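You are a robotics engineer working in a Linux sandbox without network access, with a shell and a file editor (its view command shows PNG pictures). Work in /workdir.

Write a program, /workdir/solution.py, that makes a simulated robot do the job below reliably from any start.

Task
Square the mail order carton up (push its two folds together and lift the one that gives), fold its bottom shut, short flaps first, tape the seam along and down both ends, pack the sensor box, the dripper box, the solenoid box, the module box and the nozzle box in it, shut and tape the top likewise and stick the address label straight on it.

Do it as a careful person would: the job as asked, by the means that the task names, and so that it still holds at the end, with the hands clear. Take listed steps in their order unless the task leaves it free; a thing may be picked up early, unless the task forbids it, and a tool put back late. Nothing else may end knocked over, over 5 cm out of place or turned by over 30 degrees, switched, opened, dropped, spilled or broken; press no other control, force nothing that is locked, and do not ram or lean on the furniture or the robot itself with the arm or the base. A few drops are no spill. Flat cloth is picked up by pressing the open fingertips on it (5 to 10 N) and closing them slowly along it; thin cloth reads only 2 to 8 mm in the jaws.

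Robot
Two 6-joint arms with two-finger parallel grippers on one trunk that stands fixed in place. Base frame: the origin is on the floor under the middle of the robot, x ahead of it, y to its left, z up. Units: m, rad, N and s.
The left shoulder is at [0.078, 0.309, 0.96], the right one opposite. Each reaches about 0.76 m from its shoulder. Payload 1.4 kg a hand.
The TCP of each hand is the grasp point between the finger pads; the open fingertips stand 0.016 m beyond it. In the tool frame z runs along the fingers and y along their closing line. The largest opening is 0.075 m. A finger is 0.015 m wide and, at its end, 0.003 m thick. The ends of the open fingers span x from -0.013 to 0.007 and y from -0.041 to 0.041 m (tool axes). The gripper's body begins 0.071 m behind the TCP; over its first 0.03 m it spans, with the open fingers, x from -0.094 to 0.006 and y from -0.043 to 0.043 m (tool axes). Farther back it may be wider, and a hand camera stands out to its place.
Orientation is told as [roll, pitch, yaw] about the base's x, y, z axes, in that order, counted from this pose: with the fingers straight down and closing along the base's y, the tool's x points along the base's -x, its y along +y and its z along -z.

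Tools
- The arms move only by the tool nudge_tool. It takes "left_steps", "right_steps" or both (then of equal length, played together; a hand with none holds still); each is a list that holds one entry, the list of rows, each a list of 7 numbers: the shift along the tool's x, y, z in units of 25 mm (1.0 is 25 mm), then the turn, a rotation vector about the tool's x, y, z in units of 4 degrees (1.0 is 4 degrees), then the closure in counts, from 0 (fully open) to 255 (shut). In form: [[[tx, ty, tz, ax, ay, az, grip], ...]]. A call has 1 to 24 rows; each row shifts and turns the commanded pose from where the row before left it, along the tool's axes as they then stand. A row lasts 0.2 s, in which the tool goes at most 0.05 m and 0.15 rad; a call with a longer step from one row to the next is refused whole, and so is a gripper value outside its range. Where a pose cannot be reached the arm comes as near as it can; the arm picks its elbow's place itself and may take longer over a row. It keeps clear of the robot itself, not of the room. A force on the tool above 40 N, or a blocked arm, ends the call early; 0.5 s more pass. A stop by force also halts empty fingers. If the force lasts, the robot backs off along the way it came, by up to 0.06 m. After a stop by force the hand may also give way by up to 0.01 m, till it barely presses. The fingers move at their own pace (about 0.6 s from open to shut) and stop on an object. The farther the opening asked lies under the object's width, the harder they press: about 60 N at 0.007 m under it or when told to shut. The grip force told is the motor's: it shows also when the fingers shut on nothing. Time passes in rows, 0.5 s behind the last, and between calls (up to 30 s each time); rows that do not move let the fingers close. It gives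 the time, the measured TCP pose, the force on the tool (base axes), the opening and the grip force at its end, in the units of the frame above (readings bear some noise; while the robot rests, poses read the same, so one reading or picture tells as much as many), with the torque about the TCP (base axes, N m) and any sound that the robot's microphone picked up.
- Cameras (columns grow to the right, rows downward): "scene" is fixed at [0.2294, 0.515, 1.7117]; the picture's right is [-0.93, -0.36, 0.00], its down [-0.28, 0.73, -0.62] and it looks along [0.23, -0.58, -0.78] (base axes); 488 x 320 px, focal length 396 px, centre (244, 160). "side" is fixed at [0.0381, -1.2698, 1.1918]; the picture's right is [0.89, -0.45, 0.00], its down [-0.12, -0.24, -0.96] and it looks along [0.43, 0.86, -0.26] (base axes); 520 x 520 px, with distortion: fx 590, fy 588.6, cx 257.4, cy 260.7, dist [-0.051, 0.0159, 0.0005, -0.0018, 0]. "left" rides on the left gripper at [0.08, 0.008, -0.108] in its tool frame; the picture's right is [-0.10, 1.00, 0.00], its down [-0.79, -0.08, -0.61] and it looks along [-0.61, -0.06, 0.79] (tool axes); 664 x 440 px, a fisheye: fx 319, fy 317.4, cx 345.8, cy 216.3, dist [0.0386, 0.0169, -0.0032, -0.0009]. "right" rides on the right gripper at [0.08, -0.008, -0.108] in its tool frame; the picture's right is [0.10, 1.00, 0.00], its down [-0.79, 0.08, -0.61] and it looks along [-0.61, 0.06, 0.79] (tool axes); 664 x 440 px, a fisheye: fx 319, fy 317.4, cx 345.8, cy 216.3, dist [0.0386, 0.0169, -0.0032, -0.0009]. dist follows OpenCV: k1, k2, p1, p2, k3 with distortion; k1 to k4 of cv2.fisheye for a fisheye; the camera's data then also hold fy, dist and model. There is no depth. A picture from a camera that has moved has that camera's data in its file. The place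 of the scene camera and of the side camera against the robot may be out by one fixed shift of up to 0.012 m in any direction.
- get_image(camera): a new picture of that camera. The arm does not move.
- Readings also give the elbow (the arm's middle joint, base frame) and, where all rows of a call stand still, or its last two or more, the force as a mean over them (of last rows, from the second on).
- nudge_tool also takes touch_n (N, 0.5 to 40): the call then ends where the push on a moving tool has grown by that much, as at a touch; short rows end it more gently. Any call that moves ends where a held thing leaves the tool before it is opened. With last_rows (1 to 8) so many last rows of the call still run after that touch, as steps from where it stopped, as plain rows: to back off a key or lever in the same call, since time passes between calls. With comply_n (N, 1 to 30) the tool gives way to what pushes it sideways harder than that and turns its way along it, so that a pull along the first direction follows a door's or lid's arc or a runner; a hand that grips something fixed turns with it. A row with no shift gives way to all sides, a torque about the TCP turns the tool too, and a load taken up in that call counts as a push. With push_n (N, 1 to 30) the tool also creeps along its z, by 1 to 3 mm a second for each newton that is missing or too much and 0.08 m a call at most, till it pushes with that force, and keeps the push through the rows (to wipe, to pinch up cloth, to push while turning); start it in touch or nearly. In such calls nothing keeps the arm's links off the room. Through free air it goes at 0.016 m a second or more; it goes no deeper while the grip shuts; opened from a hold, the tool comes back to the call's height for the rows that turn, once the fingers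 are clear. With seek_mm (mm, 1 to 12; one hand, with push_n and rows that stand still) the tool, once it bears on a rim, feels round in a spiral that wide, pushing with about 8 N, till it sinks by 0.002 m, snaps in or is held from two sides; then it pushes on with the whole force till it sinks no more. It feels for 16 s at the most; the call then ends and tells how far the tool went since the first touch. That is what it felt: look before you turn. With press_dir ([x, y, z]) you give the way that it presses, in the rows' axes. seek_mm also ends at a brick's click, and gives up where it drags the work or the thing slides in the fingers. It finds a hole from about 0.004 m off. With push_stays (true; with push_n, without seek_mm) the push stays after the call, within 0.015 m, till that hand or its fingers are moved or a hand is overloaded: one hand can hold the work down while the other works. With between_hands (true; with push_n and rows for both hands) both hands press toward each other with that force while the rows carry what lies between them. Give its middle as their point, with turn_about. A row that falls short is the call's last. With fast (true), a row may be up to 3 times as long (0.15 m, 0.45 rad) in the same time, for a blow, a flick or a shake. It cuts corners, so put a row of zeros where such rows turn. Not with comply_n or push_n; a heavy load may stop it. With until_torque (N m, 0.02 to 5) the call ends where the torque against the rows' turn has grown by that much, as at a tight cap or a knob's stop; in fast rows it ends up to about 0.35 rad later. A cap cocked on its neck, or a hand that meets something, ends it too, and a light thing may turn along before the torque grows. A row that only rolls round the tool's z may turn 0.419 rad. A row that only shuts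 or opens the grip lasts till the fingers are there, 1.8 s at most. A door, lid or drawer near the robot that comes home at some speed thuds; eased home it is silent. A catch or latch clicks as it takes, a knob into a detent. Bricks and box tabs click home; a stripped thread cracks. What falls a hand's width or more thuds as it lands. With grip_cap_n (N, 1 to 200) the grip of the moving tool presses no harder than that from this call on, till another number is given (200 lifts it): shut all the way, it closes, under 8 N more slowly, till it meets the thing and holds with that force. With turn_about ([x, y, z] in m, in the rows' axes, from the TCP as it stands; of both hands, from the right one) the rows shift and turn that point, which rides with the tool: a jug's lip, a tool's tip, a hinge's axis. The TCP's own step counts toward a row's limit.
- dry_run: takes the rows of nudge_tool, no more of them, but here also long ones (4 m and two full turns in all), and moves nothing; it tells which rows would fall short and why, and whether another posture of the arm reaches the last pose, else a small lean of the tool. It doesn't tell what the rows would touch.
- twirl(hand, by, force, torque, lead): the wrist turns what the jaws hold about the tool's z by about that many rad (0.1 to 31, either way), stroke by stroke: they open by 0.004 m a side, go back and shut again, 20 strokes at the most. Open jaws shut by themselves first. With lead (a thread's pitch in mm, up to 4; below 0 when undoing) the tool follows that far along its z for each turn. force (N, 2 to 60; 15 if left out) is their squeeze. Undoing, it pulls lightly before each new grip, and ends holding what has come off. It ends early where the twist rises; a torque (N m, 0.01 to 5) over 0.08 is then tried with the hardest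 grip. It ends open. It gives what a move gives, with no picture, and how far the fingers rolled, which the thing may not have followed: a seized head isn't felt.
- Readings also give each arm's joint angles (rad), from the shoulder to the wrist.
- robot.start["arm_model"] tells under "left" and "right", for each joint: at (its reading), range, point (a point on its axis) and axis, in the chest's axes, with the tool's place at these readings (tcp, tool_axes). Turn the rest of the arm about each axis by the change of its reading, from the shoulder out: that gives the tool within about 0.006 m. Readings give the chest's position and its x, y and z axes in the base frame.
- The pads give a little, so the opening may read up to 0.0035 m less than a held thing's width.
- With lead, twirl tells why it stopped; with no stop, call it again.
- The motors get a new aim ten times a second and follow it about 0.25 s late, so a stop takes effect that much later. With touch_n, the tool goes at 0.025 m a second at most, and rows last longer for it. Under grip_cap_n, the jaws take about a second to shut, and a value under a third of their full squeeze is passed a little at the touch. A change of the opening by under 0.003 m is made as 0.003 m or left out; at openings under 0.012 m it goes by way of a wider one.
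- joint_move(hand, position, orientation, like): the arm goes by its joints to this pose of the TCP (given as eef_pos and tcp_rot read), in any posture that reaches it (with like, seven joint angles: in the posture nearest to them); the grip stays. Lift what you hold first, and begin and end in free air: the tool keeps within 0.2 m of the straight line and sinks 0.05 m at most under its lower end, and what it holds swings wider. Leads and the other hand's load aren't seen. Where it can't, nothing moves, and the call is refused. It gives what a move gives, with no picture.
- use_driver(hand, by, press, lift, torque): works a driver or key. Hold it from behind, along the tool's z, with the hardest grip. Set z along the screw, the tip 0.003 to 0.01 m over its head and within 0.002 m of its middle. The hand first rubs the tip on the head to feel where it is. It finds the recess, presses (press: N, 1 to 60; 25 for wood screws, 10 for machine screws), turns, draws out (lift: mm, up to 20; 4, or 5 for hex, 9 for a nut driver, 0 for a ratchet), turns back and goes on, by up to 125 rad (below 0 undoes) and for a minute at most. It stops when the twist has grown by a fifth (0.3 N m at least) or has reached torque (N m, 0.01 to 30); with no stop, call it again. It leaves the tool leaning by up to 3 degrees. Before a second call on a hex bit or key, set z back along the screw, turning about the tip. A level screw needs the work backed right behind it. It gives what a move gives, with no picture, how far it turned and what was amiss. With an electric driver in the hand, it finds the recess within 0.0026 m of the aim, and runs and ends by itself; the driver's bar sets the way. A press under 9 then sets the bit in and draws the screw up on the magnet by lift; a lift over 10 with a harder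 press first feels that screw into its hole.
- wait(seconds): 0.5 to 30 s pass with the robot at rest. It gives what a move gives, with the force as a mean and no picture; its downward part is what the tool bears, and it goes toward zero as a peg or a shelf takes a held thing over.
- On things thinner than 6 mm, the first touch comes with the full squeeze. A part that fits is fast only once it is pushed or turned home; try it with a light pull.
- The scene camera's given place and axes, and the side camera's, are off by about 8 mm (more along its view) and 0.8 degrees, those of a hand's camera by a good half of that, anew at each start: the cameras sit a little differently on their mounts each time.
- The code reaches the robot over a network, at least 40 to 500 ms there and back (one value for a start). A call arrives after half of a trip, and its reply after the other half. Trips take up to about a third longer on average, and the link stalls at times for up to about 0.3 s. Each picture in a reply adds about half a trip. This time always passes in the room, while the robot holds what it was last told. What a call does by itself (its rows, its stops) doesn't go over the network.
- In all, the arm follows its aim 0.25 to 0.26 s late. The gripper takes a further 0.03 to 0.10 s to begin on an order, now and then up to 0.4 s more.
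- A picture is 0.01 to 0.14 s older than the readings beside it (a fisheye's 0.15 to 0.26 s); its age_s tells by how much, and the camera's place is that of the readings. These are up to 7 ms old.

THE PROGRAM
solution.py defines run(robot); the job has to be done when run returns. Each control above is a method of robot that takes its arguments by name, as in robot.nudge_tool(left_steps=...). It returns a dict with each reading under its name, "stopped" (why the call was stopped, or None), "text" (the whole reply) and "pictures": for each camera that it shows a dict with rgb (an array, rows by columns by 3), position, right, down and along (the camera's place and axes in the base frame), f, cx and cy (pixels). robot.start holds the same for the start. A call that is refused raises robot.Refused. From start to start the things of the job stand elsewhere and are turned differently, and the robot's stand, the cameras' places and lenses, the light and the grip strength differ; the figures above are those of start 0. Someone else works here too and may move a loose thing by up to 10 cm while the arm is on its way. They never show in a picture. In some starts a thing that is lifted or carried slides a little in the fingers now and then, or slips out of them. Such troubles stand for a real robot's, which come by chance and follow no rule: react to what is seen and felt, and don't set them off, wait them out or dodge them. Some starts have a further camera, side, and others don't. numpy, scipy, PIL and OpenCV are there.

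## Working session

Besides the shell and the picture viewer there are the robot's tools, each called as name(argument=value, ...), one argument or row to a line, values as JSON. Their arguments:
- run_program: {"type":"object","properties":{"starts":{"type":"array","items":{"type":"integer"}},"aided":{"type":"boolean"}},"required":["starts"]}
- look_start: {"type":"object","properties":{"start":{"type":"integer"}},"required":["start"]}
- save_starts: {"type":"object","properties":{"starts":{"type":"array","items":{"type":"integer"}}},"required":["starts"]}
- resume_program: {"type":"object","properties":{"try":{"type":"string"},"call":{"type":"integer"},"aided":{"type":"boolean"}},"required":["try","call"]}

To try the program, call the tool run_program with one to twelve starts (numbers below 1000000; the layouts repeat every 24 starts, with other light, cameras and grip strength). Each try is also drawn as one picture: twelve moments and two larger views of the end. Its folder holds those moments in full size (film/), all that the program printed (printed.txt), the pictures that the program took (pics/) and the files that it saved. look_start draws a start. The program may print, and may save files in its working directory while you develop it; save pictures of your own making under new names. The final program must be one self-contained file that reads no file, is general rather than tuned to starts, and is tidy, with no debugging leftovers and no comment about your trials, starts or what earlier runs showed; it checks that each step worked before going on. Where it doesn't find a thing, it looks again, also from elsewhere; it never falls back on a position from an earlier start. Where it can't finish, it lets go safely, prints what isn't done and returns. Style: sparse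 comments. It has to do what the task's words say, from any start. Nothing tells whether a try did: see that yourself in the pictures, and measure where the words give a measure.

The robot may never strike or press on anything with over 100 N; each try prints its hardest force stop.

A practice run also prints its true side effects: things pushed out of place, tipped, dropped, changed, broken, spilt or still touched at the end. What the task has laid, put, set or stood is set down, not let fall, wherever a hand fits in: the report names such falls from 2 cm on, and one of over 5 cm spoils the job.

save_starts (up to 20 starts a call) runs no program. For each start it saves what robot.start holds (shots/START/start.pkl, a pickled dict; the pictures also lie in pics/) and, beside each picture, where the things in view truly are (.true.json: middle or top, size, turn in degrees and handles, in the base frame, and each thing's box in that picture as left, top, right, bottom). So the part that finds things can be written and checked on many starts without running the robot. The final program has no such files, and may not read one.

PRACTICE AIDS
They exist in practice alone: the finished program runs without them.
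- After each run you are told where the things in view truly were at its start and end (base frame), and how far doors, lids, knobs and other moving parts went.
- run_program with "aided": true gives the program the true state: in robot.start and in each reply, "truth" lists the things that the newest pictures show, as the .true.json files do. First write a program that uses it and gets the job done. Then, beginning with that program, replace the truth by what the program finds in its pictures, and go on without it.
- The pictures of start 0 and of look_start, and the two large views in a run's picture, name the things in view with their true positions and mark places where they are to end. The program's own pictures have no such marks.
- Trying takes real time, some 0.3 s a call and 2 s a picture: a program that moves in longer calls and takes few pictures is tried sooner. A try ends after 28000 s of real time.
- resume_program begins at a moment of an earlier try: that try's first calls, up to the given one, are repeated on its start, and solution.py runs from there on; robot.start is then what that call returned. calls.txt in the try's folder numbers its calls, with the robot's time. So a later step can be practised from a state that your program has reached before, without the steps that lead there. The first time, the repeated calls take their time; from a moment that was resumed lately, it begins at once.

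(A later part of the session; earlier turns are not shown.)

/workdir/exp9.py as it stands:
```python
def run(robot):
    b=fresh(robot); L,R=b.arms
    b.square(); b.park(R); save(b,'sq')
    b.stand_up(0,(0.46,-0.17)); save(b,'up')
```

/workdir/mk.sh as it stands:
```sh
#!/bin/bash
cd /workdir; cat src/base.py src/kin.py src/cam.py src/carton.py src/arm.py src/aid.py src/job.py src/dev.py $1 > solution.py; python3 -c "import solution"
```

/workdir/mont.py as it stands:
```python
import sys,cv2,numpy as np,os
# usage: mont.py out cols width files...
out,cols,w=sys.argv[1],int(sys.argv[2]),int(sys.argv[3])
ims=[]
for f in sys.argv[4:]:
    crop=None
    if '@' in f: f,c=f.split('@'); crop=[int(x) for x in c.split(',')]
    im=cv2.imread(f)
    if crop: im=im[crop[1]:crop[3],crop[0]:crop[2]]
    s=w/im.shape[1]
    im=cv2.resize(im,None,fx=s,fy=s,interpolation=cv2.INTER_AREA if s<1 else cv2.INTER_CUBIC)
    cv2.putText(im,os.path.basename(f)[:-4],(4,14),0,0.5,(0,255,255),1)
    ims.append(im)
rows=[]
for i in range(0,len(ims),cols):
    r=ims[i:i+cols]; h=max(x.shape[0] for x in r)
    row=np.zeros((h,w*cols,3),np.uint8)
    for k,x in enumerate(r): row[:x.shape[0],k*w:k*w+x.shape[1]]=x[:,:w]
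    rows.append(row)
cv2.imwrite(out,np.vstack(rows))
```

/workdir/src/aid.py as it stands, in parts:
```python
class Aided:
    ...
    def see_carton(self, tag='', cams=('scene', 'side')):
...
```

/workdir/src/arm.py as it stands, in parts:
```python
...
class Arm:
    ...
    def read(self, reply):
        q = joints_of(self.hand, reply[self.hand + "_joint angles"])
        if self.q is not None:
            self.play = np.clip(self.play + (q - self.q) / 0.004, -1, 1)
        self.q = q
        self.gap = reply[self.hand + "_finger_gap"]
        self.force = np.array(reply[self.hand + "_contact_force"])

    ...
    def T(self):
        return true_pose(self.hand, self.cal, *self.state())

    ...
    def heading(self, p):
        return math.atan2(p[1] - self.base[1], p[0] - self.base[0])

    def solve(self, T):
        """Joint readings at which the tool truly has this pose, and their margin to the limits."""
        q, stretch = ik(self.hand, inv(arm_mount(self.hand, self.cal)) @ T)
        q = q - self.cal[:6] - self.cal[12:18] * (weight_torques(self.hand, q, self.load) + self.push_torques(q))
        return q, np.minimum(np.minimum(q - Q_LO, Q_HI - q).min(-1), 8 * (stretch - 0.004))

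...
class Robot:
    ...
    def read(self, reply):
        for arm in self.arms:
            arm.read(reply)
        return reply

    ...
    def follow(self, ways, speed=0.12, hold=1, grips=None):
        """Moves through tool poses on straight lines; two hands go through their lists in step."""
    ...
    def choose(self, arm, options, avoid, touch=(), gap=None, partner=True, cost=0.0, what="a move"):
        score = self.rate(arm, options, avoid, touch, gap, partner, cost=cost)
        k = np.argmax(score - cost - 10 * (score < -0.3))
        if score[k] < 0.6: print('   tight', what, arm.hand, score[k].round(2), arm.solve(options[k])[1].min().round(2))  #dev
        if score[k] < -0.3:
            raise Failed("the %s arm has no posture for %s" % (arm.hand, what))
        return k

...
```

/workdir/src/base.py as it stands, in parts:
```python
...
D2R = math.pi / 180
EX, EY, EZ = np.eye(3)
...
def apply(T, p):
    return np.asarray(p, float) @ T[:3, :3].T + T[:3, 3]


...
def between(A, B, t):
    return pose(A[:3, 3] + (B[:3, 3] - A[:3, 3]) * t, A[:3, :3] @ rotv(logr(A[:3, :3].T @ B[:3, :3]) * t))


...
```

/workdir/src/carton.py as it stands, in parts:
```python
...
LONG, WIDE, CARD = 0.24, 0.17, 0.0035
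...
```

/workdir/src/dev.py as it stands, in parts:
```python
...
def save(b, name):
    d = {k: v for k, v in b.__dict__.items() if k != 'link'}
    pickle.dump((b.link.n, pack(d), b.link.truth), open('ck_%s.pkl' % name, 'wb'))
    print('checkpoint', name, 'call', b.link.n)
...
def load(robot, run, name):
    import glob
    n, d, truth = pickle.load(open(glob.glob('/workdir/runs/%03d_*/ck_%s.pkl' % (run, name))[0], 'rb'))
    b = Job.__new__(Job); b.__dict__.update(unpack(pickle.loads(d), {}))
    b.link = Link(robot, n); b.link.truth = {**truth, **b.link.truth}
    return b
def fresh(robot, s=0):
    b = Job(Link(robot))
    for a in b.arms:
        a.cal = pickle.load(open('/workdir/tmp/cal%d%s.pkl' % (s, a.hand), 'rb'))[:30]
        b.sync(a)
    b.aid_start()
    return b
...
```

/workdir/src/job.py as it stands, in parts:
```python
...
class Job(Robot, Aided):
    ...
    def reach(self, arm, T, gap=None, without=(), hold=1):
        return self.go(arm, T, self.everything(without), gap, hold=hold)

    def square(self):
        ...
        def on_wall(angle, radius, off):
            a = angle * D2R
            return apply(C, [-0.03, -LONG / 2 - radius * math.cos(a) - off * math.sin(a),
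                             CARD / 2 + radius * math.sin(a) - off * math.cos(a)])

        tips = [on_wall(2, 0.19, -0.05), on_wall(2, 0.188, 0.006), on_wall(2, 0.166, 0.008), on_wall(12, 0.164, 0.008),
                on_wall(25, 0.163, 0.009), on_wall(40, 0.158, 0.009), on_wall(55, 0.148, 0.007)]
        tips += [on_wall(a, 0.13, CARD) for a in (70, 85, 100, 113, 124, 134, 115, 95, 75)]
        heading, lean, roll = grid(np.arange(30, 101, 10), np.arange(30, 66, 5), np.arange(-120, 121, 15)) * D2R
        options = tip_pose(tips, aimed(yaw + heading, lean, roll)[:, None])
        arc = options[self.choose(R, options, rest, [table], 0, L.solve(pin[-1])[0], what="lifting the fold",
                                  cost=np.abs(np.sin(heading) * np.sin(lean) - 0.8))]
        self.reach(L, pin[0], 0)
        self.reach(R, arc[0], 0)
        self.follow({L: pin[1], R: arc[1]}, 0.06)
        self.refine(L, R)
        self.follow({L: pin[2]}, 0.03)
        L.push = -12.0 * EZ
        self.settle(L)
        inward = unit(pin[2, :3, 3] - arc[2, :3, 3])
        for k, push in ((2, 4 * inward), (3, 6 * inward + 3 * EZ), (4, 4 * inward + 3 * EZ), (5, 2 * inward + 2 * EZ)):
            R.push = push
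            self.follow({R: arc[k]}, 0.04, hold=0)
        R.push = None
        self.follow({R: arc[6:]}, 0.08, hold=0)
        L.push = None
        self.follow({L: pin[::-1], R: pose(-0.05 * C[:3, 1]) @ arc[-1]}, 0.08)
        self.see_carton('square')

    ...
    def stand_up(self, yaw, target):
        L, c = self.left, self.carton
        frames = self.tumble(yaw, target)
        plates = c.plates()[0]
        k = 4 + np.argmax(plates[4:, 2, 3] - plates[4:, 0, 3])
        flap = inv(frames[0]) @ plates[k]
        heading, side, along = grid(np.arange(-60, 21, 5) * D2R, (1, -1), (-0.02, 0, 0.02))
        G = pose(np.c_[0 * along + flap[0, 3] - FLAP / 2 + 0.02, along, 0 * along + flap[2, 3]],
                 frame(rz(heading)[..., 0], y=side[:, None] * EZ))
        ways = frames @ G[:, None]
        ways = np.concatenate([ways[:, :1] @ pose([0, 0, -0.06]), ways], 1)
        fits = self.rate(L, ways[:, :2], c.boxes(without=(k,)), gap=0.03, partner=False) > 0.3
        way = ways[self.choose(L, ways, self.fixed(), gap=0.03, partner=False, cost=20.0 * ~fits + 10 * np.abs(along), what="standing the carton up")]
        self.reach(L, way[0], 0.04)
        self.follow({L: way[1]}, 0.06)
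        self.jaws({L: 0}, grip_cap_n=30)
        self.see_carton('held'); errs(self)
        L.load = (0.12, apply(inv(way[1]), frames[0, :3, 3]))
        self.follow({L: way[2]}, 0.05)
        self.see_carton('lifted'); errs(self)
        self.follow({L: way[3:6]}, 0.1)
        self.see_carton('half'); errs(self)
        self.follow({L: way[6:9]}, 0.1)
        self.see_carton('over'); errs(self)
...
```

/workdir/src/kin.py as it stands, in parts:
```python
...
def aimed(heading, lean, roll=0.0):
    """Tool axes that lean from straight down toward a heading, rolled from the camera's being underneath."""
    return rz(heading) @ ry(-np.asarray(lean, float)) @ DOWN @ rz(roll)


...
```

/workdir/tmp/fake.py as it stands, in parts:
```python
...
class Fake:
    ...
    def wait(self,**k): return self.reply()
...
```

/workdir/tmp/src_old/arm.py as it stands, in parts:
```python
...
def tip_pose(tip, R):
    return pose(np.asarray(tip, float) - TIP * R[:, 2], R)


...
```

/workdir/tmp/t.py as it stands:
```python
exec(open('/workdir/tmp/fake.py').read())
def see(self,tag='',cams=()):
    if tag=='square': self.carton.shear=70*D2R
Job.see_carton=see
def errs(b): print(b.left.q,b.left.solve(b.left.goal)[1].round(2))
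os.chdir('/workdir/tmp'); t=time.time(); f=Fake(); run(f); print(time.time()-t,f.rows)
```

```bash
cd /workdir; sed -i 's/np.arange(-60, 21, 5) \* D2R, (1, -1)/np.arange(-65, 21, 5) * D2R, (1, -1)/' src/job.py; sed -i 's/b.stand_up(0,(0.46,-0.17))/b.stand_up(0.45,(0.475,-0.15))/' exp9.py; ./mk.sh exp9.py; python3 tmp/t.py
```

```text
checkpoint sq call 19
[-1.069  1.013  0.101 -2.746  0.076  1.636] 0.35
[-1.07   0.835  0.146 -2.653  0.056  1.605] 0.47
[-0.943  0.525 -0.19  -1.705  0.032  0.912] 0.66
[-0.639  0.836 -0.731 -1.282  0.455  0.277] 0.17
[-0.639  0.823 -0.606 -1.377  0.445  0.288] 0.25
checkpoint up call 28
0.9081511497497559 220
```

run_program(
  starts=[0],
  aided=true,
)

```text
start 0: the program crashed; ended at 43 s after 21 calls; force stops 0; side effects: none; picture: runs/022_start0/film.png
truly, at the start (base frame, m): mail order carton middle [0.53, -0.195, 0.742], turned -90.0 degrees; sensor box middle [0.725, -0.097, 0.76], turned -152.0 degrees; mail order carton inside top [0.485, -0.195, 0.828], turned -90.0 degrees; dripper box middle [0.408, 0.034, 0.757], turned 169.0 degrees; solenoid box middle [0.668, 0.163, 0.76], turned 23.0 degrees; module box middle [0.424, 0.176, 0.756], turned -95.0 degrees; nozzle box middle [0.62, -0.018, 0.755], turned 13.0 degrees; address label middle [0.705, 0.045, 0.815], turned -90.0 degrees; mail order carton front bottom flap middle [0.436, -0.195, 0.742], turned to 0.0 degrees (shut 90.0, open 0.0); mail order carton left bottom flap middle [0.44, -0.16, 0.749], turned to 0.0 degrees (shut 90.0, open 0.0); mail order carton back bottom flap middle [0.436, -0.365, 0.752], turned to 0.0 degrees (shut 90.0, open 0.0); mail order carton left wall middle [0.53, -0.16, 0.749], turned to 2.0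 degrees (shut 90.0, open 0.0); mail order carton right bottom flap middle [0.44, -0.4, 0.745], turned to -0.0 degrees (shut 90.0, open 0.0); mail order carton back wall middle [0.53, -0.365, 0.752], turned to 178.0 degrees (shut 90.0, open 0.0); mail order carton right wall middle [0.53, -0.4, 0.745], turned to 2.0 degrees (shut 90.0, open 0.0); mail order carton left top flap middle [0.62, -0.16, 0.749], turned to 0.0 degrees (shut 90.0, open 0.0)
truly, at the end (base frame, m): mail order carton middle [0.535, -0.192, 0.742], turned -89.0 degrees; sensor box middle [0.725, -0.097, 0.76], turned -152.0 degrees; mail order carton inside top [0.49, -0.193, 0.829], turned -89.0 degrees; dripper box middle [0.408, 0.034, 0.757], turned 169.0 degrees; solenoid box middle [0.668, 0.163, 0.76], turned 23.0 degrees; module box middle [0.424, 0.176, 0.756], turned -95.0 degrees; nozzle box middle [0.62, -0.018, 0.755], turned 13.0 degrees; address label middle [0.705, 0.045, 0.815], turned -90.0 degrees; mail order carton front bottom flap middle [0.441, -0.194, 0.742], turned to -0.2 degrees (shut 90.0, open 0.0); mail order carton left bottom flap middle [0.444, -0.159, 0.75], turned to -1.0 degrees (shut 90.0, open 0.0); mail order carton back bottom flap middle [0.444, -0.364, 0.752], turned to 0.2 degrees (shut 90.0, open 0.0); mail order carton left wall middle [0.534, -0.157, 0.749], turned to 2.0 degrees (shut 90.0, open 0.0); mail order carton right bottom flap middle [0.449, -0.399, 0.745], turned to -0.1 degrees (shut 90.0, open 0.0); mail order carton back wall middle [0.538, -0.362, 0.752], turned to 178.0 degrees (shut 90.0, open 0.0); mail order carton right wall middle [0.539, -0.398, 0.745], turned to 2.0 degrees (shut 90.0, open 0.0); mail order carton left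 top flap middle [0.624, -0.156, 0.749], turned to 0.0 degrees (shut 90.0, open 0.0)
truly, parts that move: mail order carton front bottom flap turns from 90 (shut) to 0 (open) degrees: 0 at the start, -0.2 to 0 on the way, -0.2 at the end; mail order carton left bottom flap turns from 90 (shut) to 0 (open) degrees: 0 at the start, -1 to 0 on the way, -1 at the end; mail order carton back bottom flap turns from 90 (shut) to 0 (open) degrees: 0 at the start, 0 to 0.2 on the way, 0.2 at the end; mail order carton left wall turns from 90 (shut) to 0 (open) degrees: 2 at the start, 2 to 11.3 on the way, 2 at the end; mail order carton right bottom flap turns from 90 (shut) to 0 (open) degrees: -0 at the start, -0.1 to -0 on the way, -0.1 at the end; mail order carton back wall turns from 90 (shut) to 0 (open) degrees: 178 at the start, 168.7 to 178 on the way, 178 at the end; mail order carton right wall turns from 90 (shut) to 0 (open) degrees: 2 at the start, 2 to 11.3 on the way, 2 at the end; mail order carton left top flap turns from 90 (shut) to 0 (open) degrees: 0 at the start, 0 to 0 on the way, 0 at the end
[20 39s] square mid [ 0.537 -0.277  0.747] X [ 1.    0.02 -0.  ] Y [-0.02  1.   -0.  ] shear 2 flaps [ 0  0  0 -1] [0 0 0 0]
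checkpoint sq call 21
   tight standing the carton up left -1.78 -0.1
Traceback (most recent call last):
  File "solution.py", line 927, in run
    b.stand_up(0.45,(0.475,-0.15)); save(b,'up')
    ~~~~~~~~~~^^^^^^^^^^^^^^^^^^^^
  File "solution.py", line 786, in stand_up
    way = ways[self.choose(L, ways, self.fixed(), gap=0.03, partner=False, cost=20.0 * ~fits + 10 * np.abs(along), what="standing the carton up")]
               ~~~~~~~~~~~^^^^^^^^^^^^^^^^^^^^^^^^^^^^^^^^^^^^^^^^^^^^^^^^^^^^^^^^^^^^^^^^^^^^^^^^^^^^^^^^^^^^^^^^^^^^^^^^^^^^^^^^^^^^^^^^^^^^^^^
  File "solution.py", line 602, in choose
    raise Failed("the %s arm has no posture for %s" % (arm.hand, what))
<run_path>.Failed: the left arm has no posture for standing the carton up
```

```bash
cd /workdir; python3 - <<'E'
s=open('src/job.py').read()
s=s.replace('''        options = tip_pose(tips, aimed(yaw + heading, lean, roll)[:, None])
        arc = options[self.choose(R, options, rest, [table], 0, L.solve(pin[-1])[0], what="lifting the fold",
                                  cost=np.abs(np.sin(heading) * np.sin(lean) - 0.8))]''','''        options = tip_pose(tips, aimed(yaw + heading, lean, roll)[:, None])
        hull = aimed(heading, lean, roll) @ FINGER_HULL.T
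        ramp = np.arctan2(hull[:, 2], -hull[:, 1]).max(-1)
        k = self.choose(R, options, rest, [table], 0, L.solve(pin[-1])[0], 2 * ramp, "lifting the fold")
        arc = options[k]
        print('ramp', ramp[k] / D2R, heading[k] / D2R, lean[k] / D2R, roll[k] / D2R)  #dev''')
s=s.replace("L.push = -12.0 * EZ","L.push = -16.0 * EZ")
s=s.replace('''        for k, push in ((2, 4 * inward), (3, 6 * inward + 3 * EZ), (4, 4 * inward + 3 * EZ), (5, 2 * inward + 2 * EZ)):
            R.push = push
            self.follow({R: arc[k]}, 0.04, hold=0)
''','''        for k, push, lift in ((1, 0, -3), (2, 4, -3), (3, 8, 1.5), (4, 6, 1.5), (5, 4, 1), (6, 2, 0)):
            R.push = push * inward + lift * EZ
            self.follow({R: arc[k]}, 0.04, hold=0)
            errs(self); self.see_carton('k%d' % k, ('side',))  #dev
''')
s=s.replace("self.follow({R: arc[6:]}, 0.08, hold=0)","self.follow({R: arc[7:]}, 0.08, hold=0)")
s=s.replace("np.arange(30, 101, 10), np.arange(30, 66, 5)","np.arange(30, 101, 5), np.arange(30, 66, 5)")
open('src/job.py','w').write(s)
s=open('src/arm.py').read()
s=s.replace("PALM = ","FINGER_HULL = np.array([[x, y * w, -0.074] for x, w in ((0.005, 0.024), (-0.094, 0.01)) for y in (-1, 1)])\nPALM = ",1)
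open('src/arm.py','w').write(s)
E
./mk.sh exp9.py; python3 tmp/t.py | grep -v '^\['
```

```text
ramp 67.402411182437 45.0 55.0 59.99999999999999
checkpoint sq call 20
checkpoint up call 29
1.1383726596832275 230
```

run_program(
  starts=[0],
  aided=true,
)

```text
start 0: the program ran to its end; ended at 69 s after 51 calls; force stops 0; side effects: none; picture: runs/023_start0/film.png
truly, at the start (base frame, m): mail order carton middle [0.53, -0.195, 0.742], turned -90.0 degrees; sensor box middle [0.725, -0.097, 0.76], turned -152.0 degrees; mail order carton inside top [0.485, -0.195, 0.828], turned -90.0 degrees; dripper box middle [0.408, 0.034, 0.757], turned 169.0 degrees; solenoid box middle [0.668, 0.163, 0.76], turned 23.0 degrees; module box middle [0.424, 0.176, 0.756], turned -95.0 degrees; nozzle box middle [0.62, -0.018, 0.755], turned 13.0 degrees; address label middle [0.705, 0.045, 0.815], turned -90.0 degrees; mail order carton front bottom flap middle [0.436, -0.195, 0.742], turned to 0.0 degrees (shut 90.0, open 0.0); mail order carton left bottom flap middle [0.44, -0.16, 0.749], turned to 0.0 degrees (shut 90.0, open 0.0); mail order carton back bottom flap middle [0.436, -0.365, 0.752], turned to 0.0 degrees (shut 90.0, open 0.0); mail order carton left wall middle [0.53, -0.16, 0.749], turned to 2.0 degrees (shut 90.0, open 0.0); mail order carton right bottom flap middle [0.44, -0.4, 0.745], turned to -0.0 degrees (shut 90.0, open 0.0); mail order carton back wall middle [0.53, -0.365, 0.752], turned to 178.0 degrees (shut 90.0, open 0.0); mail order carton right wall middle [0.53, -0.4, 0.745], turned to 2.0 degrees (shut 90.0, open 0.0); mail order carton left top flap middle [0.62, -0.16, 0.749], turned to 0.0 degrees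 (shut 90.0, open 0.0)
truly, at the end (base frame, m): mail order carton middle [0.531, -0.226, 0.742], turned -79.0 degrees; sensor box middle [0.726, -0.097, 0.76], turned -152.0 degrees; mail order carton inside top [0.488, -0.235, 0.828], turned -79.0 degrees; dripper box middle [0.408, 0.034, 0.757], turned 169.0 degrees; solenoid box middle [0.668, 0.163, 0.76], turned 23.0 degrees; module box middle [0.424, 0.176, 0.756], turned -95.0 degrees; nozzle box middle [0.62, -0.018, 0.755], turned 13.0 degrees; address label middle [0.705, 0.045, 0.815], turned -90.0 degrees; mail order carton left wall middle [0.516, -0.15, 0.817], turned to 58.9 degrees (shut 90.0, open 0.0); mail order carton left top flap middle [0.604, -0.132, 0.817], turned to 0.0 degrees (shut 90.0, open 0.0); mail order carton left bottom flap middle [0.428, -0.167, 0.818], turned to -0.7 degrees (shut 90.0, open 0.0); mail order carton back bottom flap middle [0.456, -0.331, 0.892], turned to -0.6 degrees (shut 90.0, open 0.0); mail order carton back wall middle [0.548, -0.312, 0.891], turned to 121.1 degrees (shut 90.0, open 0.0); mail order carton back top flap middle [0.64, -0.294, 0.891], turned to 0.1 degrees (shut 90.0, open 0.0); mail order carton right bottom flap middle [0.475, -0.406, 0.816], turned to 0.8 degrees (shut 90.0, open 0.0); mail order carton front top flap middle [0.623, -0.208, 0.742], turned to 0.9 degrees (shut 90.0, open 0.0)
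truly, parts that move: mail order carton front bottom flap turns from 90 (shut) to 0 (open) degrees: 0 at the start, 0 to 1 on the way, 1 at the end; mail order carton left bottom flap turns from 90 (shut) to 0 (open) degrees: 0 at the start, -0.8 to 0 on the way, -0.7 at the end; mail order carton back bottom flap turns from 90 (shut) to 0 (open) degrees: 0 at the start, -1 to 0 on the way, -0.6 at the end; mail order carton left wall turns from 90 (shut) to 0 (open) degrees: 2 at the start, 2 to 64.9 on the way, 58.9 at the end; mail order carton right bottom flap turns from 90 (shut) to 0 (open) degrees: -0 at the start, -0 to 0.8 on the way, 0.8 at the end; mail order carton back wall turns from 90 (shut) to 0 (open) degrees: 178 at the start, 105.5 to 178 on the way, 121.1 at the end; mail order carton right wall turns from 90 (shut) to 0 (open) degrees: 2 at the start, 2 to 74.5 on the way, 64.9 at the end; mail order carton left top flap turns from 90 (shut) to 0 (open) degrees: 0 at the start, 0 to 0 on the way, 0 at the end
  6.  18.7] gap 0.0
      r err mm [-4. -7. -0.] deg [ 0.  1. -1.] F [  4.  -11.9  -1.4] gap 0.0
[19 30s] k4 mid [ 0.535 -0.272  0.777] X [1.   0.01 0.  ] Y [-0.01  1.    0.  ] shear 23 flaps [ 0  0  0 -1] [0 0 0 0]
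      l err mm [-4. -2. -2.] deg [ 0.  0. -0.] F [-3.6  2.6 18.6] gap 0.0
      r err mm [-5. -3. -2.] deg [ 1.  1. -1.] F [ 4.4 -8.3 -1.3] gap 0.0
[21 32s] k5 mid [ 0.535 -0.261  0.796] X [1.   0.01 0.  ] Y [-0.01  1.    0.  ] shear 38 flaps [ 0  0  0 -1] [0 0 0 0]
      l err mm [-4. -2. -2.] deg [ 0.  0. -0.] F [-1.5  3.  17.9] gap 0.0
      r err mm [-3. -4. -2.] deg [ 0.  1. -0.] F [ 4.  -8.8 -1.1] gap 0.0
[23 34s] k6 mid [ 0.534 -0.245  0.812] X [1.   0.01 0.  ] Y [-0.01  1.    0.  ] shear 53 flaps [ 0  0  0 -1] [0 0 0 0]
[27 43s] square mid [ 0.534 -0.236  0.817] X [1.   0.01 0.  ] Y [-0.01  1.    0.  ] shear 60 flaps [ 0  1  0 -1] [0 0 0 0]
checkpoint sq call 28
[33 54s] held mid [ 0.566 -0.261  0.817] X [0.99 0.17 0.  ] Y [-0.17  0.99  0.  ] shear 60 flaps [ 0  1 -1 -1] [0 0 0 0]
      l err mm [ 0.  3. -7.] deg [1. 1. 0.] F [-1.5  6.2  2.7] gap 0.0
      r err mm [2. 1. 3.] deg [-0. -1. -0.] F [ 3.8 -2.9  1.6] gap 0.0
[36 56s] lifted mid [ 0.558 -0.258  0.838] X [ 0.97  0.22 -0.14] Y [-0.22  0.98  0.  ] shear 65 flaps [ 0  1 -1 -1] [0 0 0 0]
      l err mm [1. 1. 2.] deg [-0. -1.  0.] F [ 4.  -4.8 -3.6] gap 0.0
      r err mm [2. 1. 3.] deg [-0. -1. -0.] F [ 4.1 -1.8  1.5] gap 0.0
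[39 60s] half mid [ 0.54  -0.269  0.817] X [ 0.98  0.2  -0.  ] Y [-0.2   0.98 -0.  ] shear 59 flaps [ 1  1 -1 -1] [0 0 0 0]
      l err mm [ 1. -2.  8.] deg [-1. -2.  0.] F [-1.3  0.1 -3.3] gap 0.0
      r err mm [2. 1. 3.] deg [-0. -1. -0.] F [ 3.8 -1.1  1.4] gap 0.0
[42 63s] over mid [ 0.54  -0.269  0.816] X [ 0.98  0.2  -0.  ] Y [-0.2   0.98 -0.  ] shear 59 flaps [ 1  1 -1 -1] [1 0 0 0]
      l err mm [ 3. -2.  6.] deg [-1. -1.  0.] F [-9.1  6.3 -3.6] gap 0.0
      r err mm [2. 1. 3.] deg [-0. -1. -0.] F [ 3.7 -3.   1.4] gap 0.0
[45 65s] down mid [ 0.54  -0.269  0.816] X [ 0.98  0.2  -0.  ] Y [-0.2   0.98 -0.  ] shear 59 flaps [ 1  1 -1 -1] [1 0 0 0]
      l err mm [-1. -1. -9.] deg [0. 1. 0.] F [ 8.9 -6.8  0.3] gap 0.0
      r err mm [2. 1. 3.] deg [-0. -1. -0.] F [ 4.1 -2.5  1.9] gap 0.0
[48 67s] open mid [ 0.54  -0.269  0.816] X [ 0.98  0.2  -0.  ] Y [-0.2   0.98 -0.  ] shear 59 flaps [ 1  1 -1 -1] [1 0 0 0]
[51 69s] free mid [ 0.54  -0.269  0.816] X [ 0.98  0.2  -0.  ] Y [-0.2   0.98 -0.  ] shear 59 flaps [ 1  1 -1 -1] [1 0 0 0]
checkpoint up call 51
```

```bash
cd /workdir; r=runs/023_start0; head -12 $r/printed.txt | grep -v "l err"; python3 mont.py tmp/m.png 4 390 $r/square_side.png@40,120,420,430 $r/held_side.png@40,120,420,430 $r/lifted_side.png@40,120,420,430 $r/half_side.png@40,120,420,430 $r/square_scene.png@130,10,400,260 $r/held_scene.png@130,10,400,260 $r/lifted_scene.png@130,10,400,260 $r/half_scene.png@130,10,400,260
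```

```text
ramp 67.402411182437 45.0 55.0 59.99999999999999
      r err mm [ 2. -0.  2.] deg [ 0. -1. -0.] F [-1.4 -0.3  1.5] gap 0.0
[13 25s] k1 mid [ 0.534 -0.282  0.747] X [ 1. -0.  0.] Y [ 0.  1. -0.] shear 2 flaps [ 0  0  0 -1] [0 0 0 0]
      r err mm [ -5. -11.   4.] deg [-0.  0. -1.] F [  1.4 -11.    1.6] gap 0.0
[15 27s] k2 mid [ 0.534 -0.282  0.747] X [ 1. -0.  0.] Y [ 0.  1. -0.] shear 2 flaps [ 0  0  0 -1] [0 0 0 0]
      r err mm [-4. -7. -3.] deg [-0.  0. -1.] F [  3.9 -13.   -3.2] gap 0.0
[17 28s] k3 mid [ 0.534 -0.279  0.758] X [1.   0.01 0.  ] Y [-0.01  1.    0.  ] shear 10 flaps [ 0  0  0 -1] [0 0 0 0]
      r err mm [-4. -7. -0.] deg [ 0.  1. -1.] F [  4.  -11.9  -1.4] gap 0.0
```

View /workdir/tmp/m.png

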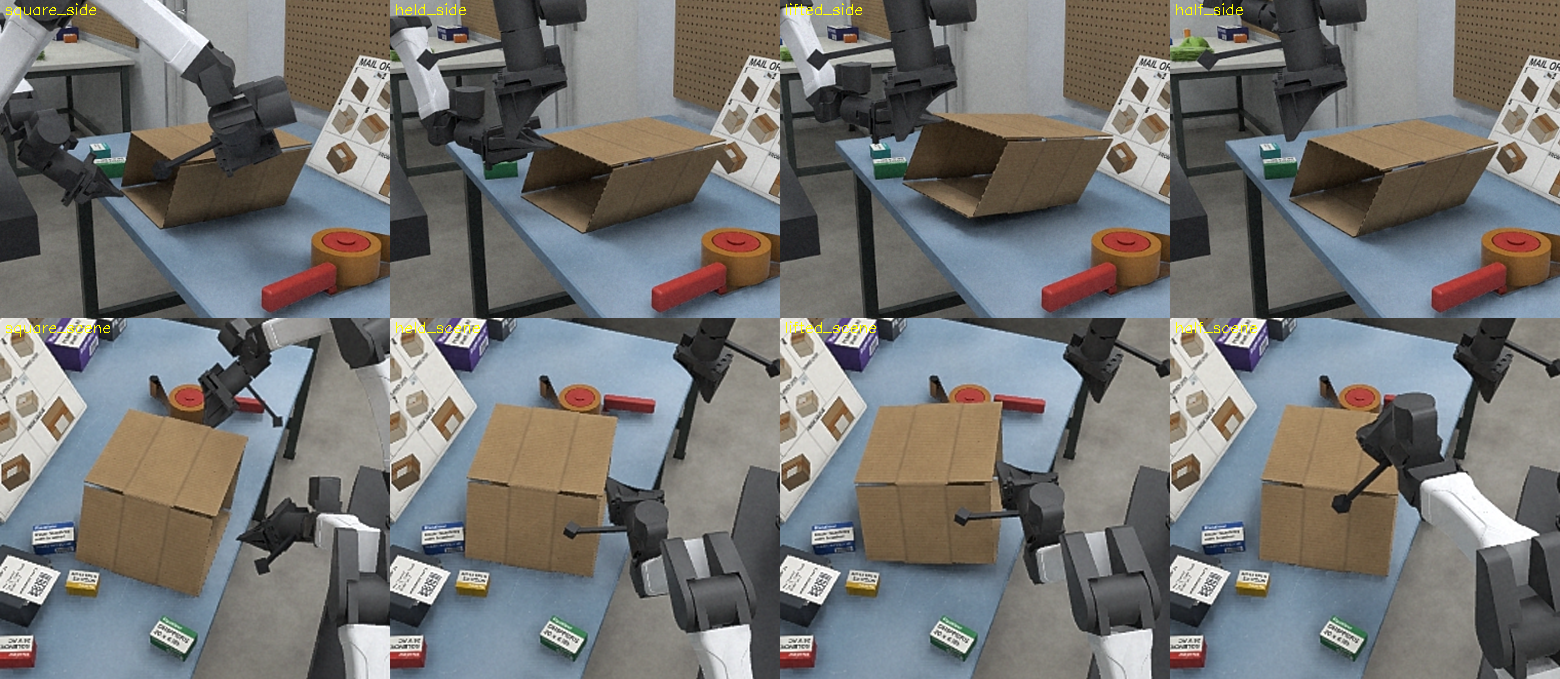

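```bash
cd /workdir; python3 - <<'E'
s=open('src/job.py').read()
s=s.replace('''        self.reach(L, way[0], 0.04)
        self.follow({L: way[1]}, 0.06)
''','''        self.reach(L, way[0], 0.06)
        self.see_carton('g0', ('left', 'side')); errs(self); print(way[1])
        self.follow({L: between(way[0], way[1], 0.5)}, 0.06)
        self.see_carton('g1', ('left', 'side')); errs(self)
        self.follow({L: way[1]}, 0.06)
        self.see_carton('g2', ('left', 'side')); errs(self)
''')
open('src/job.py','w').write(s)
s=open('src/dev.py').read()
s=s.replace('''    for a in b.arms:
        print('     ', a.hand[0]''','''    for a in b.arms:
        if a.hand[0] in getattr(b, 'shown', 'lr'): print('     ', a.hand[0]''')
open('src/dev.py','w').write(s)
E
cat > exp14.py <<'E'
def run(robot):
    b=load(robot,23,'sq'); L,R=b.arms; b.shown='l'
    b.stand_up(0.45,(0.475,-0.15)); save(b,'up')
E
./mk.sh exp14.py
```

```text
(no output)
```

resume_program(
  try="023_start0",
  call=28,
  aided=true,
)

```text
start 0: the program ran to its end; ended at 73 s after 30 calls; force stops 0; side effects: none; picture: runs/024_start0/film.png
truly, at the start (base frame, m): mail order carton middle [0.53, -0.195, 0.742], turned -90.0 degrees; sensor box middle [0.725, -0.097, 0.76], turned -152.0 degrees; mail order carton inside top [0.485, -0.195, 0.828], turned -90.0 degrees; dripper box middle [0.408, 0.034, 0.757], turned 169.0 degrees; solenoid box middle [0.668, 0.163, 0.76], turned 23.0 degrees; module box middle [0.424, 0.176, 0.756], turned -95.0 degrees; nozzle box middle [0.62, -0.018, 0.755], turned 13.0 degrees; address label middle [0.705, 0.045, 0.815], turned -90.0 degrees; mail order carton front bottom flap middle [0.436, -0.195, 0.742], turned to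 0.0 degrees (shut 90.0, open 0.0); mail order carton left bottom flap middle [0.44, -0.16, 0.749], turned to 0.0 degrees (shut 90.0, open 0.0); mail order carton back bottom flap middle [0.436, -0.365, 0.752], turned to 0.0 degrees (shut 90.0, open 0.0); mail order carton left wall middle [0.53, -0.16, 0.749], turned to 2.0 degrees (shut 90.0, open 0.0); mail order carton right bottom flap middle [0.44, -0.4, 0.745], turned to -0.0 degrees (shut 90.0, open 0.0); mail order carton back wall middle [0.53, -0.365, 0.752], turned to 178.0 degrees (shut 90.0, open 0.0); mail order carton right wall middle [0.53, -0.4, 0.745], turned to 2.0 degrees (shut 90.0, open 0.0); mail order carton left top flap middle [0.62, -0.16, 0.749], turned to 0.0 degrees (shut 90.0, open 0.0)
truly, at the end (base frame, m): mail order carton middle [0.393, -0.184, 0.876], turned -64.0 degrees; sensor box middle [0.725, -0.097, 0.76], turned -152.0 degrees; dripper box middle [0.408, 0.034, 0.757], turned 169.0 degrees; solenoid box middle [0.668, 0.163, 0.76], turned 23.0 degrees; module box middle [0.424, 0.176, 0.756], turned -95.0 degrees; nozzle box middle [0.62, -0.018, 0.755], turned 13.0 degrees; address label middle [0.705, 0.045, 0.815], turned -90.0 degrees; mail order carton back bottom flap middle [0.565, -0.168, 0.97], turned to 0.5 degrees (shut 90.0, open 0.0); mail order carton left bottom flap middle [0.426, -0.066, 0.966], turned to -0.8 degrees (shut 90.0, open 0.0); mail order carton back wall middle [0.565, -0.168, 0.876], turned to 111.3 degrees (shut 90.0, open 0.0); mail order carton front bottom flap middle [0.393, -0.184, 0.97], turned to -0.0 degrees (shut 90.0, open 0.0); mail order carton left wall middle [0.426, -0.066, 0.876], turned to 68.7 degrees (shut 90.0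, open 0.0); mail order carton right bottom flap middle [0.531, -0.285, 0.966], turned to 0.8 degrees (shut 90.0, open 0.0); mail order carton right wall middle [0.532, -0.286, 0.876], turned to 68.7 degrees (shut 90.0, open 0.0); mail order carton back top flap middle [0.565, -0.168, 0.783], turned to -0.1 degrees (shut 90.0, open 0.0); mail order carton left top flap middle [0.426, -0.066, 0.787], turned to -0.0 degrees (shut 90.0, open 0.0)
truly, parts that move: mail order carton front bottom flap turns from 90 (shut) to 0 (open) degrees: 0 at the start, 0 to 0 on the way, -0 at the end; mail order carton left bottom flap turns from 90 (shut) to 0 (open) degrees: 0 at the start, -0.8 to 0 on the way, -0.8 at the end; mail order carton back bottom flap turns from 90 (shut) to 0 (open) degrees: 0 at the start, -2.3 to 1 on the way, 0.5 at the end; mail order carton left wall turns from 90 (shut) to 0 (open) degrees: 2 at the start, 2 to 71.9 on the way, 68.7 at the end; mail order carton right bottom flap turns from 90 (shut) to 0 (open) degrees: -0 at the start, -0 to 0.8 on the way, 0.8 at the end; mail order carton back wall turns from 90 (shut) to 0 (open) degrees: 178 at the start, 105.5 to 178 on the way, 111.3 at the end; mail order carton right wall turns from 90 (shut) to 0 (open) degrees: 2 at the start, 2 to 74.5 on the way, 68.7 at the end; mail order carton left top flap turns from 90 (shut) to 0 (open) degrees: 0 at the start, 0 to 0 on the way, -0 at the end
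[31 50s] g0 mid [ 0.534 -0.236  0.817] X [1.   0.01 0.  ] Y [-0.01  1.    0.  ] shear 60 flaps [ 0  1  0 -1] [0 0 0 0]
      l err mm [-1.  3. -6.] deg [1. 1. 0.] F [-0.2 -0.7  2.7] gap 0.0603
[[ 0.903  0.     0.429  0.417]
 [ 0.429  0.    -0.903 -0.257]
 [ 0.     1.     0.     0.892]
 [ 0.     0.     0.     1.   ]]
[34 52s] g1 mid [ 0.534 -0.236  0.817] X [1.   0.01 0.  ] Y [-0.01  1.    0.  ] shear 60 flaps [ 0  1  0 -1] [0 0 0 0]
      l err mm [-1.  3. -0.] deg [0. 0. 0.] F [-3.6  5.2  4. ] gap 0.0603
[37 54s] g2 mid [ 0.536 -0.24   0.815] X [1.   0.01 0.  ] Y [-0.01  1.    0.  ] shear 56 flaps [ 0  1  0 -1] [0 0 0 0]
      l err mm [1. 2. 1.] deg [-0.  0.  0.] F [-2.9  6.3  3.3] gap 0.0603
[40 58s] held mid [ 0.536 -0.242  0.814] X [ 1.  0. -0.] Y [-0.  1. -0.] shear 56 flaps [ 0  1  0 -1] [0 0 0 0]
      l err mm [ 1.  2. -2.] deg [0. 0. 0.] F [-2.   5.7  2.6] gap 0.0029
[43 60s] lifted mid [ 0.528 -0.255  0.835] X [ 1.    0.02 -0.08] Y [-0.02  1.    0.  ] shear 72 flaps [ 0  1  1 -1] [0 0 0 0]
      l err mm [ 2.  2. -6.] deg [ 0. -0.  0.] F [ 3.9 -5.6 -5.5] gap 0.0029
[46 64s] half mid [ 0.483 -0.189  0.896] X [ 0.67  0.21 -0.71] Y [-0.29  0.96  0.  ] shear 72 flaps [ 0  1  0 -1] [0 0 0 0]
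      l err mm [ 1. -1. -9.] deg [ 1. -0.  0.] F [-0.5  0.6 -4.9] gap 0.0029
[49 67s] over mid [ 0.482 -0.177  0.896] X [ 0.03  0.03 -1.  ] Y [-0.44  0.9   0.01] shear 72 flaps [ 0  1 -2 -1] [0 0 0 0]
      l err mm [ 1.  2. -2.] deg [ 1. -0.  0.] F [-9.6  7.  -4.5] gap 0.0029
[52 69s] down mid [ 0.479 -0.176  0.877] X [ 0. -0. -1.] Y [-0.43  0.9  -0.  ] shear 69 flaps [ 0  1  0 -1] [0 0 0 0]
      l err mm [-1. -1. -1.] deg [ 0.  0. -0.] F [ 7.9 -5.2  4. ] gap 0.0029
[55 70s] open mid [ 0.479 -0.177  0.876] X [-0. -0. -1.] Y [-0.43  0.9  -0.  ] shear 69 flaps [ 0  1 -1 -1] [0 0 0 0]
[58 73s] free mid [ 0.479 -0.176  0.876] X [ 0.  0. -1.] Y [-0.44  0.9   0.  ] shear 69 flaps [ 0  1  0 -1] [0 0 0 0]
checkpoint up call 58
```

```bash
cd /workdir; r=runs/024_start0; python3 mont.py tmp/m.png 4 390 $r/g0_left.png@60,0,600,440 $r/g2_left.png@60,0,600,440 $r/half_side.png@40,100,420,410 $r/free_side.png@40,100,420,410; head -c 1500 $r/printed.txt >/dev/null
```

```text
(no output)
```

View /workdir/tmp/m.png

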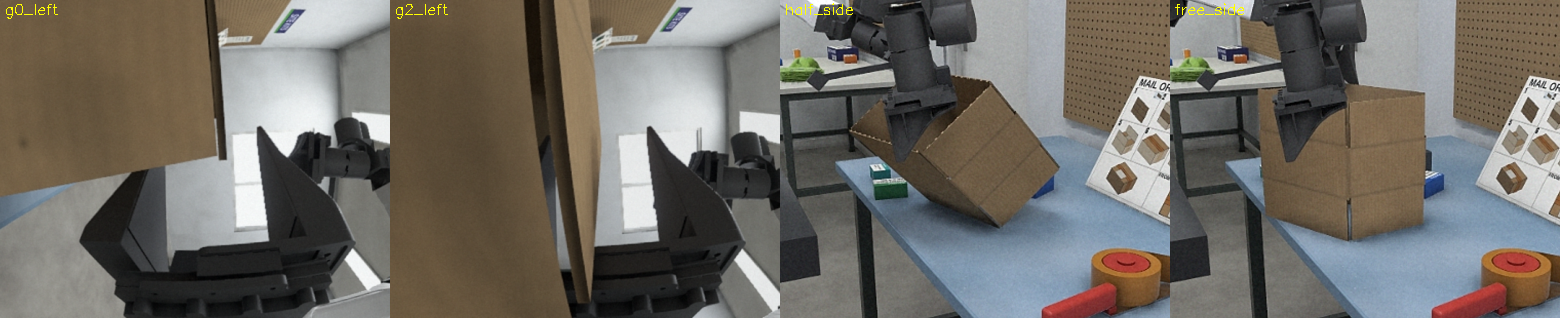

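```bash
cd /workdir; cat > exp11.py <<'E'
def run(robot):
    b=load(robot,18,'sq'); L,R=b.arms; c=b.carton; A=R.goal[:3,:3]; C=c.T.copy()
    def w(angle,radius=0.13,off=CARD,x=-0.03):
        a=angle*D2R
        return tip_pose(apply(C,[x,-LONG/2-radius*math.cos(a)-off*math.sin(a),CARD/2+radius*math.sin(a)-off*math.cos(a)]),A)
    last=85
    for a,t in ((120,15),(45,0),(128,0),(45,0),(128,10),(45,0),(136,0),(45,0),(136,5),(45,0),(136,25),(45,0)):
        b.follow({R:[w(t) for t in np.linspace(last,a,2+abs(a-last)//12)[1:]]},0.1,hold=2); last=a
        if t: b.link.wait(seconds=t)
        b.see_carton('a%d_%d'%(a,t),('side',))
E
./mk.sh exp11.py
```

```text
(no output)
```

resume_program(
  try="018_start0",
  call=18,
  aided=true,
)

```text
start 0: the program ran to its end; ended at 139 s after 28 calls; force stops 0; side effects: order carton front bottom is still touched; picture: runs/025_start0/film.png
truly, at the start (base frame, m): mail order carton middle [0.53, -0.195, 0.742], turned -90.0 degrees; sensor box middle [0.725, -0.097, 0.76], turned -152.0 degrees; mail order carton inside top [0.485, -0.195, 0.828], turned -90.0 degrees; dripper box middle [0.408, 0.034, 0.757], turned 169.0 degrees; solenoid box middle [0.668, 0.163, 0.76], turned 23.0 degrees; module box middle [0.424, 0.176, 0.756], turned -95.0 degrees; nozzle box middle [0.62, -0.018, 0.755], turned 13.0 degrees; address label middle [0.705, 0.045, 0.815], turned -90.0 degrees; mail order carton front bottom flap middle [0.436, -0.195, 0.742], turned to 0.0 degrees (shut 90.0, open 0.0); mail order carton left bottom flap middle [0.44, -0.16, 0.749], turned to 0.0 degrees (shut 90.0, open 0.0); mail order carton back bottom flap middle [0.436, -0.365, 0.752], turned to 0.0 degrees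 (shut 90.0, open 0.0); mail order carton left wall middle [0.53, -0.16, 0.749], turned to 2.0 degrees (shut 90.0, open 0.0); mail order carton right bottom flap middle [0.44, -0.4, 0.745], turned to -0.0 degrees (shut 90.0, open 0.0); mail order carton back wall middle [0.53, -0.365, 0.752], turned to 178.0 degrees (shut 90.0, open 0.0); mail order carton right wall middle [0.53, -0.4, 0.745], turned to 2.0 degrees (shut 90.0, open 0.0); mail order carton left top flap middle [0.62, -0.16, 0.749], turned to 0.0 degrees (shut 90.0, open 0.0)
truly, at the end (base frame, m): mail order carton middle [0.537, -0.189, 0.742], turned -88.0 degrees; sensor box middle [0.725, -0.097, 0.76], turned -152.0 degrees; mail order carton inside top [0.493, -0.19, 0.829], turned -88.0 degrees; dripper box middle [0.408, 0.034, 0.757], turned 169.0 degrees; solenoid box middle [0.668, 0.163, 0.76], turned 23.0 degrees; module box middle [0.424, 0.176, 0.756], turned -95.0 degrees; nozzle box middle [0.62, -0.012, 0.755], turned 8.0 degrees; address label middle [0.705, 0.045, 0.815], turned -90.0 degrees; mail order carton front bottom flap middle [0.443, -0.192, 0.742], turned to -0.0 degrees (shut 90.0, open 0.0); mail order carton right wall middle [0.542, -0.305, 0.829], turned to 93.9 degrees (shut 90.0, open 0.0); mail order carton right bottom flap middle [0.452, -0.308, 0.828], turned to 0.0 degrees (shut 90.0, open 0.0); mail order carton right top flap middle [0.631, -0.301, 0.828], turned to 0.0 degrees (shut 90.0, open 0.0); mail order carton back bottom flap middle [0.443, -0.181, 0.915], turned to 0.0 degrees (shut 90.0, open 0.0); mail order carton left bottom flap middle [0.442, -0.064, 0.828], turned to -0.7 degrees (shut 90.0, open 0.0); mail order carton back wall middle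 [0.537, -0.177, 0.915], turned to 86.1 degrees (shut 90.0, open 0.0); mail order carton left wall middle [0.532, -0.061, 0.828], turned to 93.9 degrees (shut 90.0, open 0.0)
truly, parts that move: mail order carton front bottom flap turns from 90 (shut) to 0 (open) degrees: 0 at the start, 0 to 0.4 on the way, -0 at the end; mail order carton left bottom flap turns from 90 (shut) to 0 (open) degrees: 0 at the start, -0.7 to 0 on the way, -0.7 at the end; mail order carton back bottom flap turns from 90 (shut) to 0 (open) degrees: 0 at the start, 0 to 0 on the way, 0 at the end; mail order carton left wall turns from 90 (shut) to 0 (open) degrees: 2 at the start, 2 to 93.9 on the way, 93.9 at the end; mail order carton right bottom flap turns from 90 (shut) to 0 (open) degrees: -0 at the start, -0 to -0 on the way, 0 at the end; mail order carton back wall turns from 90 (shut) to 0 (open) degrees: 178 at the start, 45 to 178 on the way, 86.1 at the end; mail order carton right wall turns from 90 (shut) to 0 (open) degrees: 2 at the start, 2 to 135 on the way, 93.9 at the end; mail order carton left top flap turns from 90 (shut) to 0 (open) degrees: 0 at the start, 0 to 0 on the way, 0 at the end
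[21 50s] a120_15 mid [ 0.535 -0.149  0.819] X [ 1.    0.04 -0.  ] Y [-0.04  1.   -0.  ] shear 118 flaps [ 0  0  0 -1] [0 0 0 0]
[23 54s] a45_0 mid [ 0.538 -0.228  0.819] X [ 1.    0.04 -0.  ] Y [-0.04  1.   -0.  ] shear 63 flaps [ 0  0  0 -1] [0 0 0 0]
[25 58s] a128_0 mid [ 0.535 -0.136  0.81 ] X [ 1.    0.04 -0.  ] Y [-0.04  1.   -0.  ] shear 129 flaps [ 0  0  0 -1] [0 0 0 0]
[27 62s] a45_0 mid [ 0.538 -0.218  0.823] X [1.   0.04 0.  ] Y [-0.04  1.   -0.  ] shear 70 flaps [ 0  0  0 -1] [0 0 0 0]
[30 77s] a128_10 mid [ 0.535 -0.137  0.811] X [ 1.    0.04 -0.  ] Y [-0.04  1.   -0.  ] shear 128 flaps [ 0  0  0 -1] [0 0 0 0]
[32 81s] a45_0 mid [ 0.537 -0.207  0.826] X [1.   0.04 0.  ] Y [-0.04  1.   -0.  ] shear 78 flaps [ 0  0  0 -1] [0 0 0 0]
[34 86s] a136_0 mid [ 0.534 -0.129  0.804] X [1.   0.04 0.01] Y [-0.04  1.    0.  ] shear 135 flaps [ 0  0  0 -1] [0 0 0 0]
[36 90s] a45_0 mid [ 0.537 -0.196  0.828] X [ 1.    0.04 -0.  ] Y [-0.04  1.    0.  ] shear 85 flaps [ 0  0  0 -1] [0 0 0 0]
[39 100s] a136_5 mid [ 0.535 -0.129  0.804] X [1.   0.04 0.  ] Y [-0.04  1.    0.  ] shear 135 flaps [ 0  0  0 -1] [0 0 0 0]
[41 105s] a45_0 mid [ 0.537 -0.184  0.828] X [ 1.    0.04 -0.  ] Y [-0.04  1.   -0.  ] shear 93 flaps [ 0  0  0 -1] [0 0 0 0]
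[44 135s] a136_25 mid [ 0.535 -0.129  0.804] X [1.   0.04 0.  ] Y [-0.04  1.   -0.  ] shear 135 flaps [ 0  0  0 -1] [ 0  0 -1  0]
[46 139s] a45_0 mid [ 0.537 -0.183  0.828] X [ 1.    0.04 -0.  ] Y [-0.04  1.   -0.  ] shear 94 flaps [ 0  0  0 -1] [ 0  0 -1  0]
```

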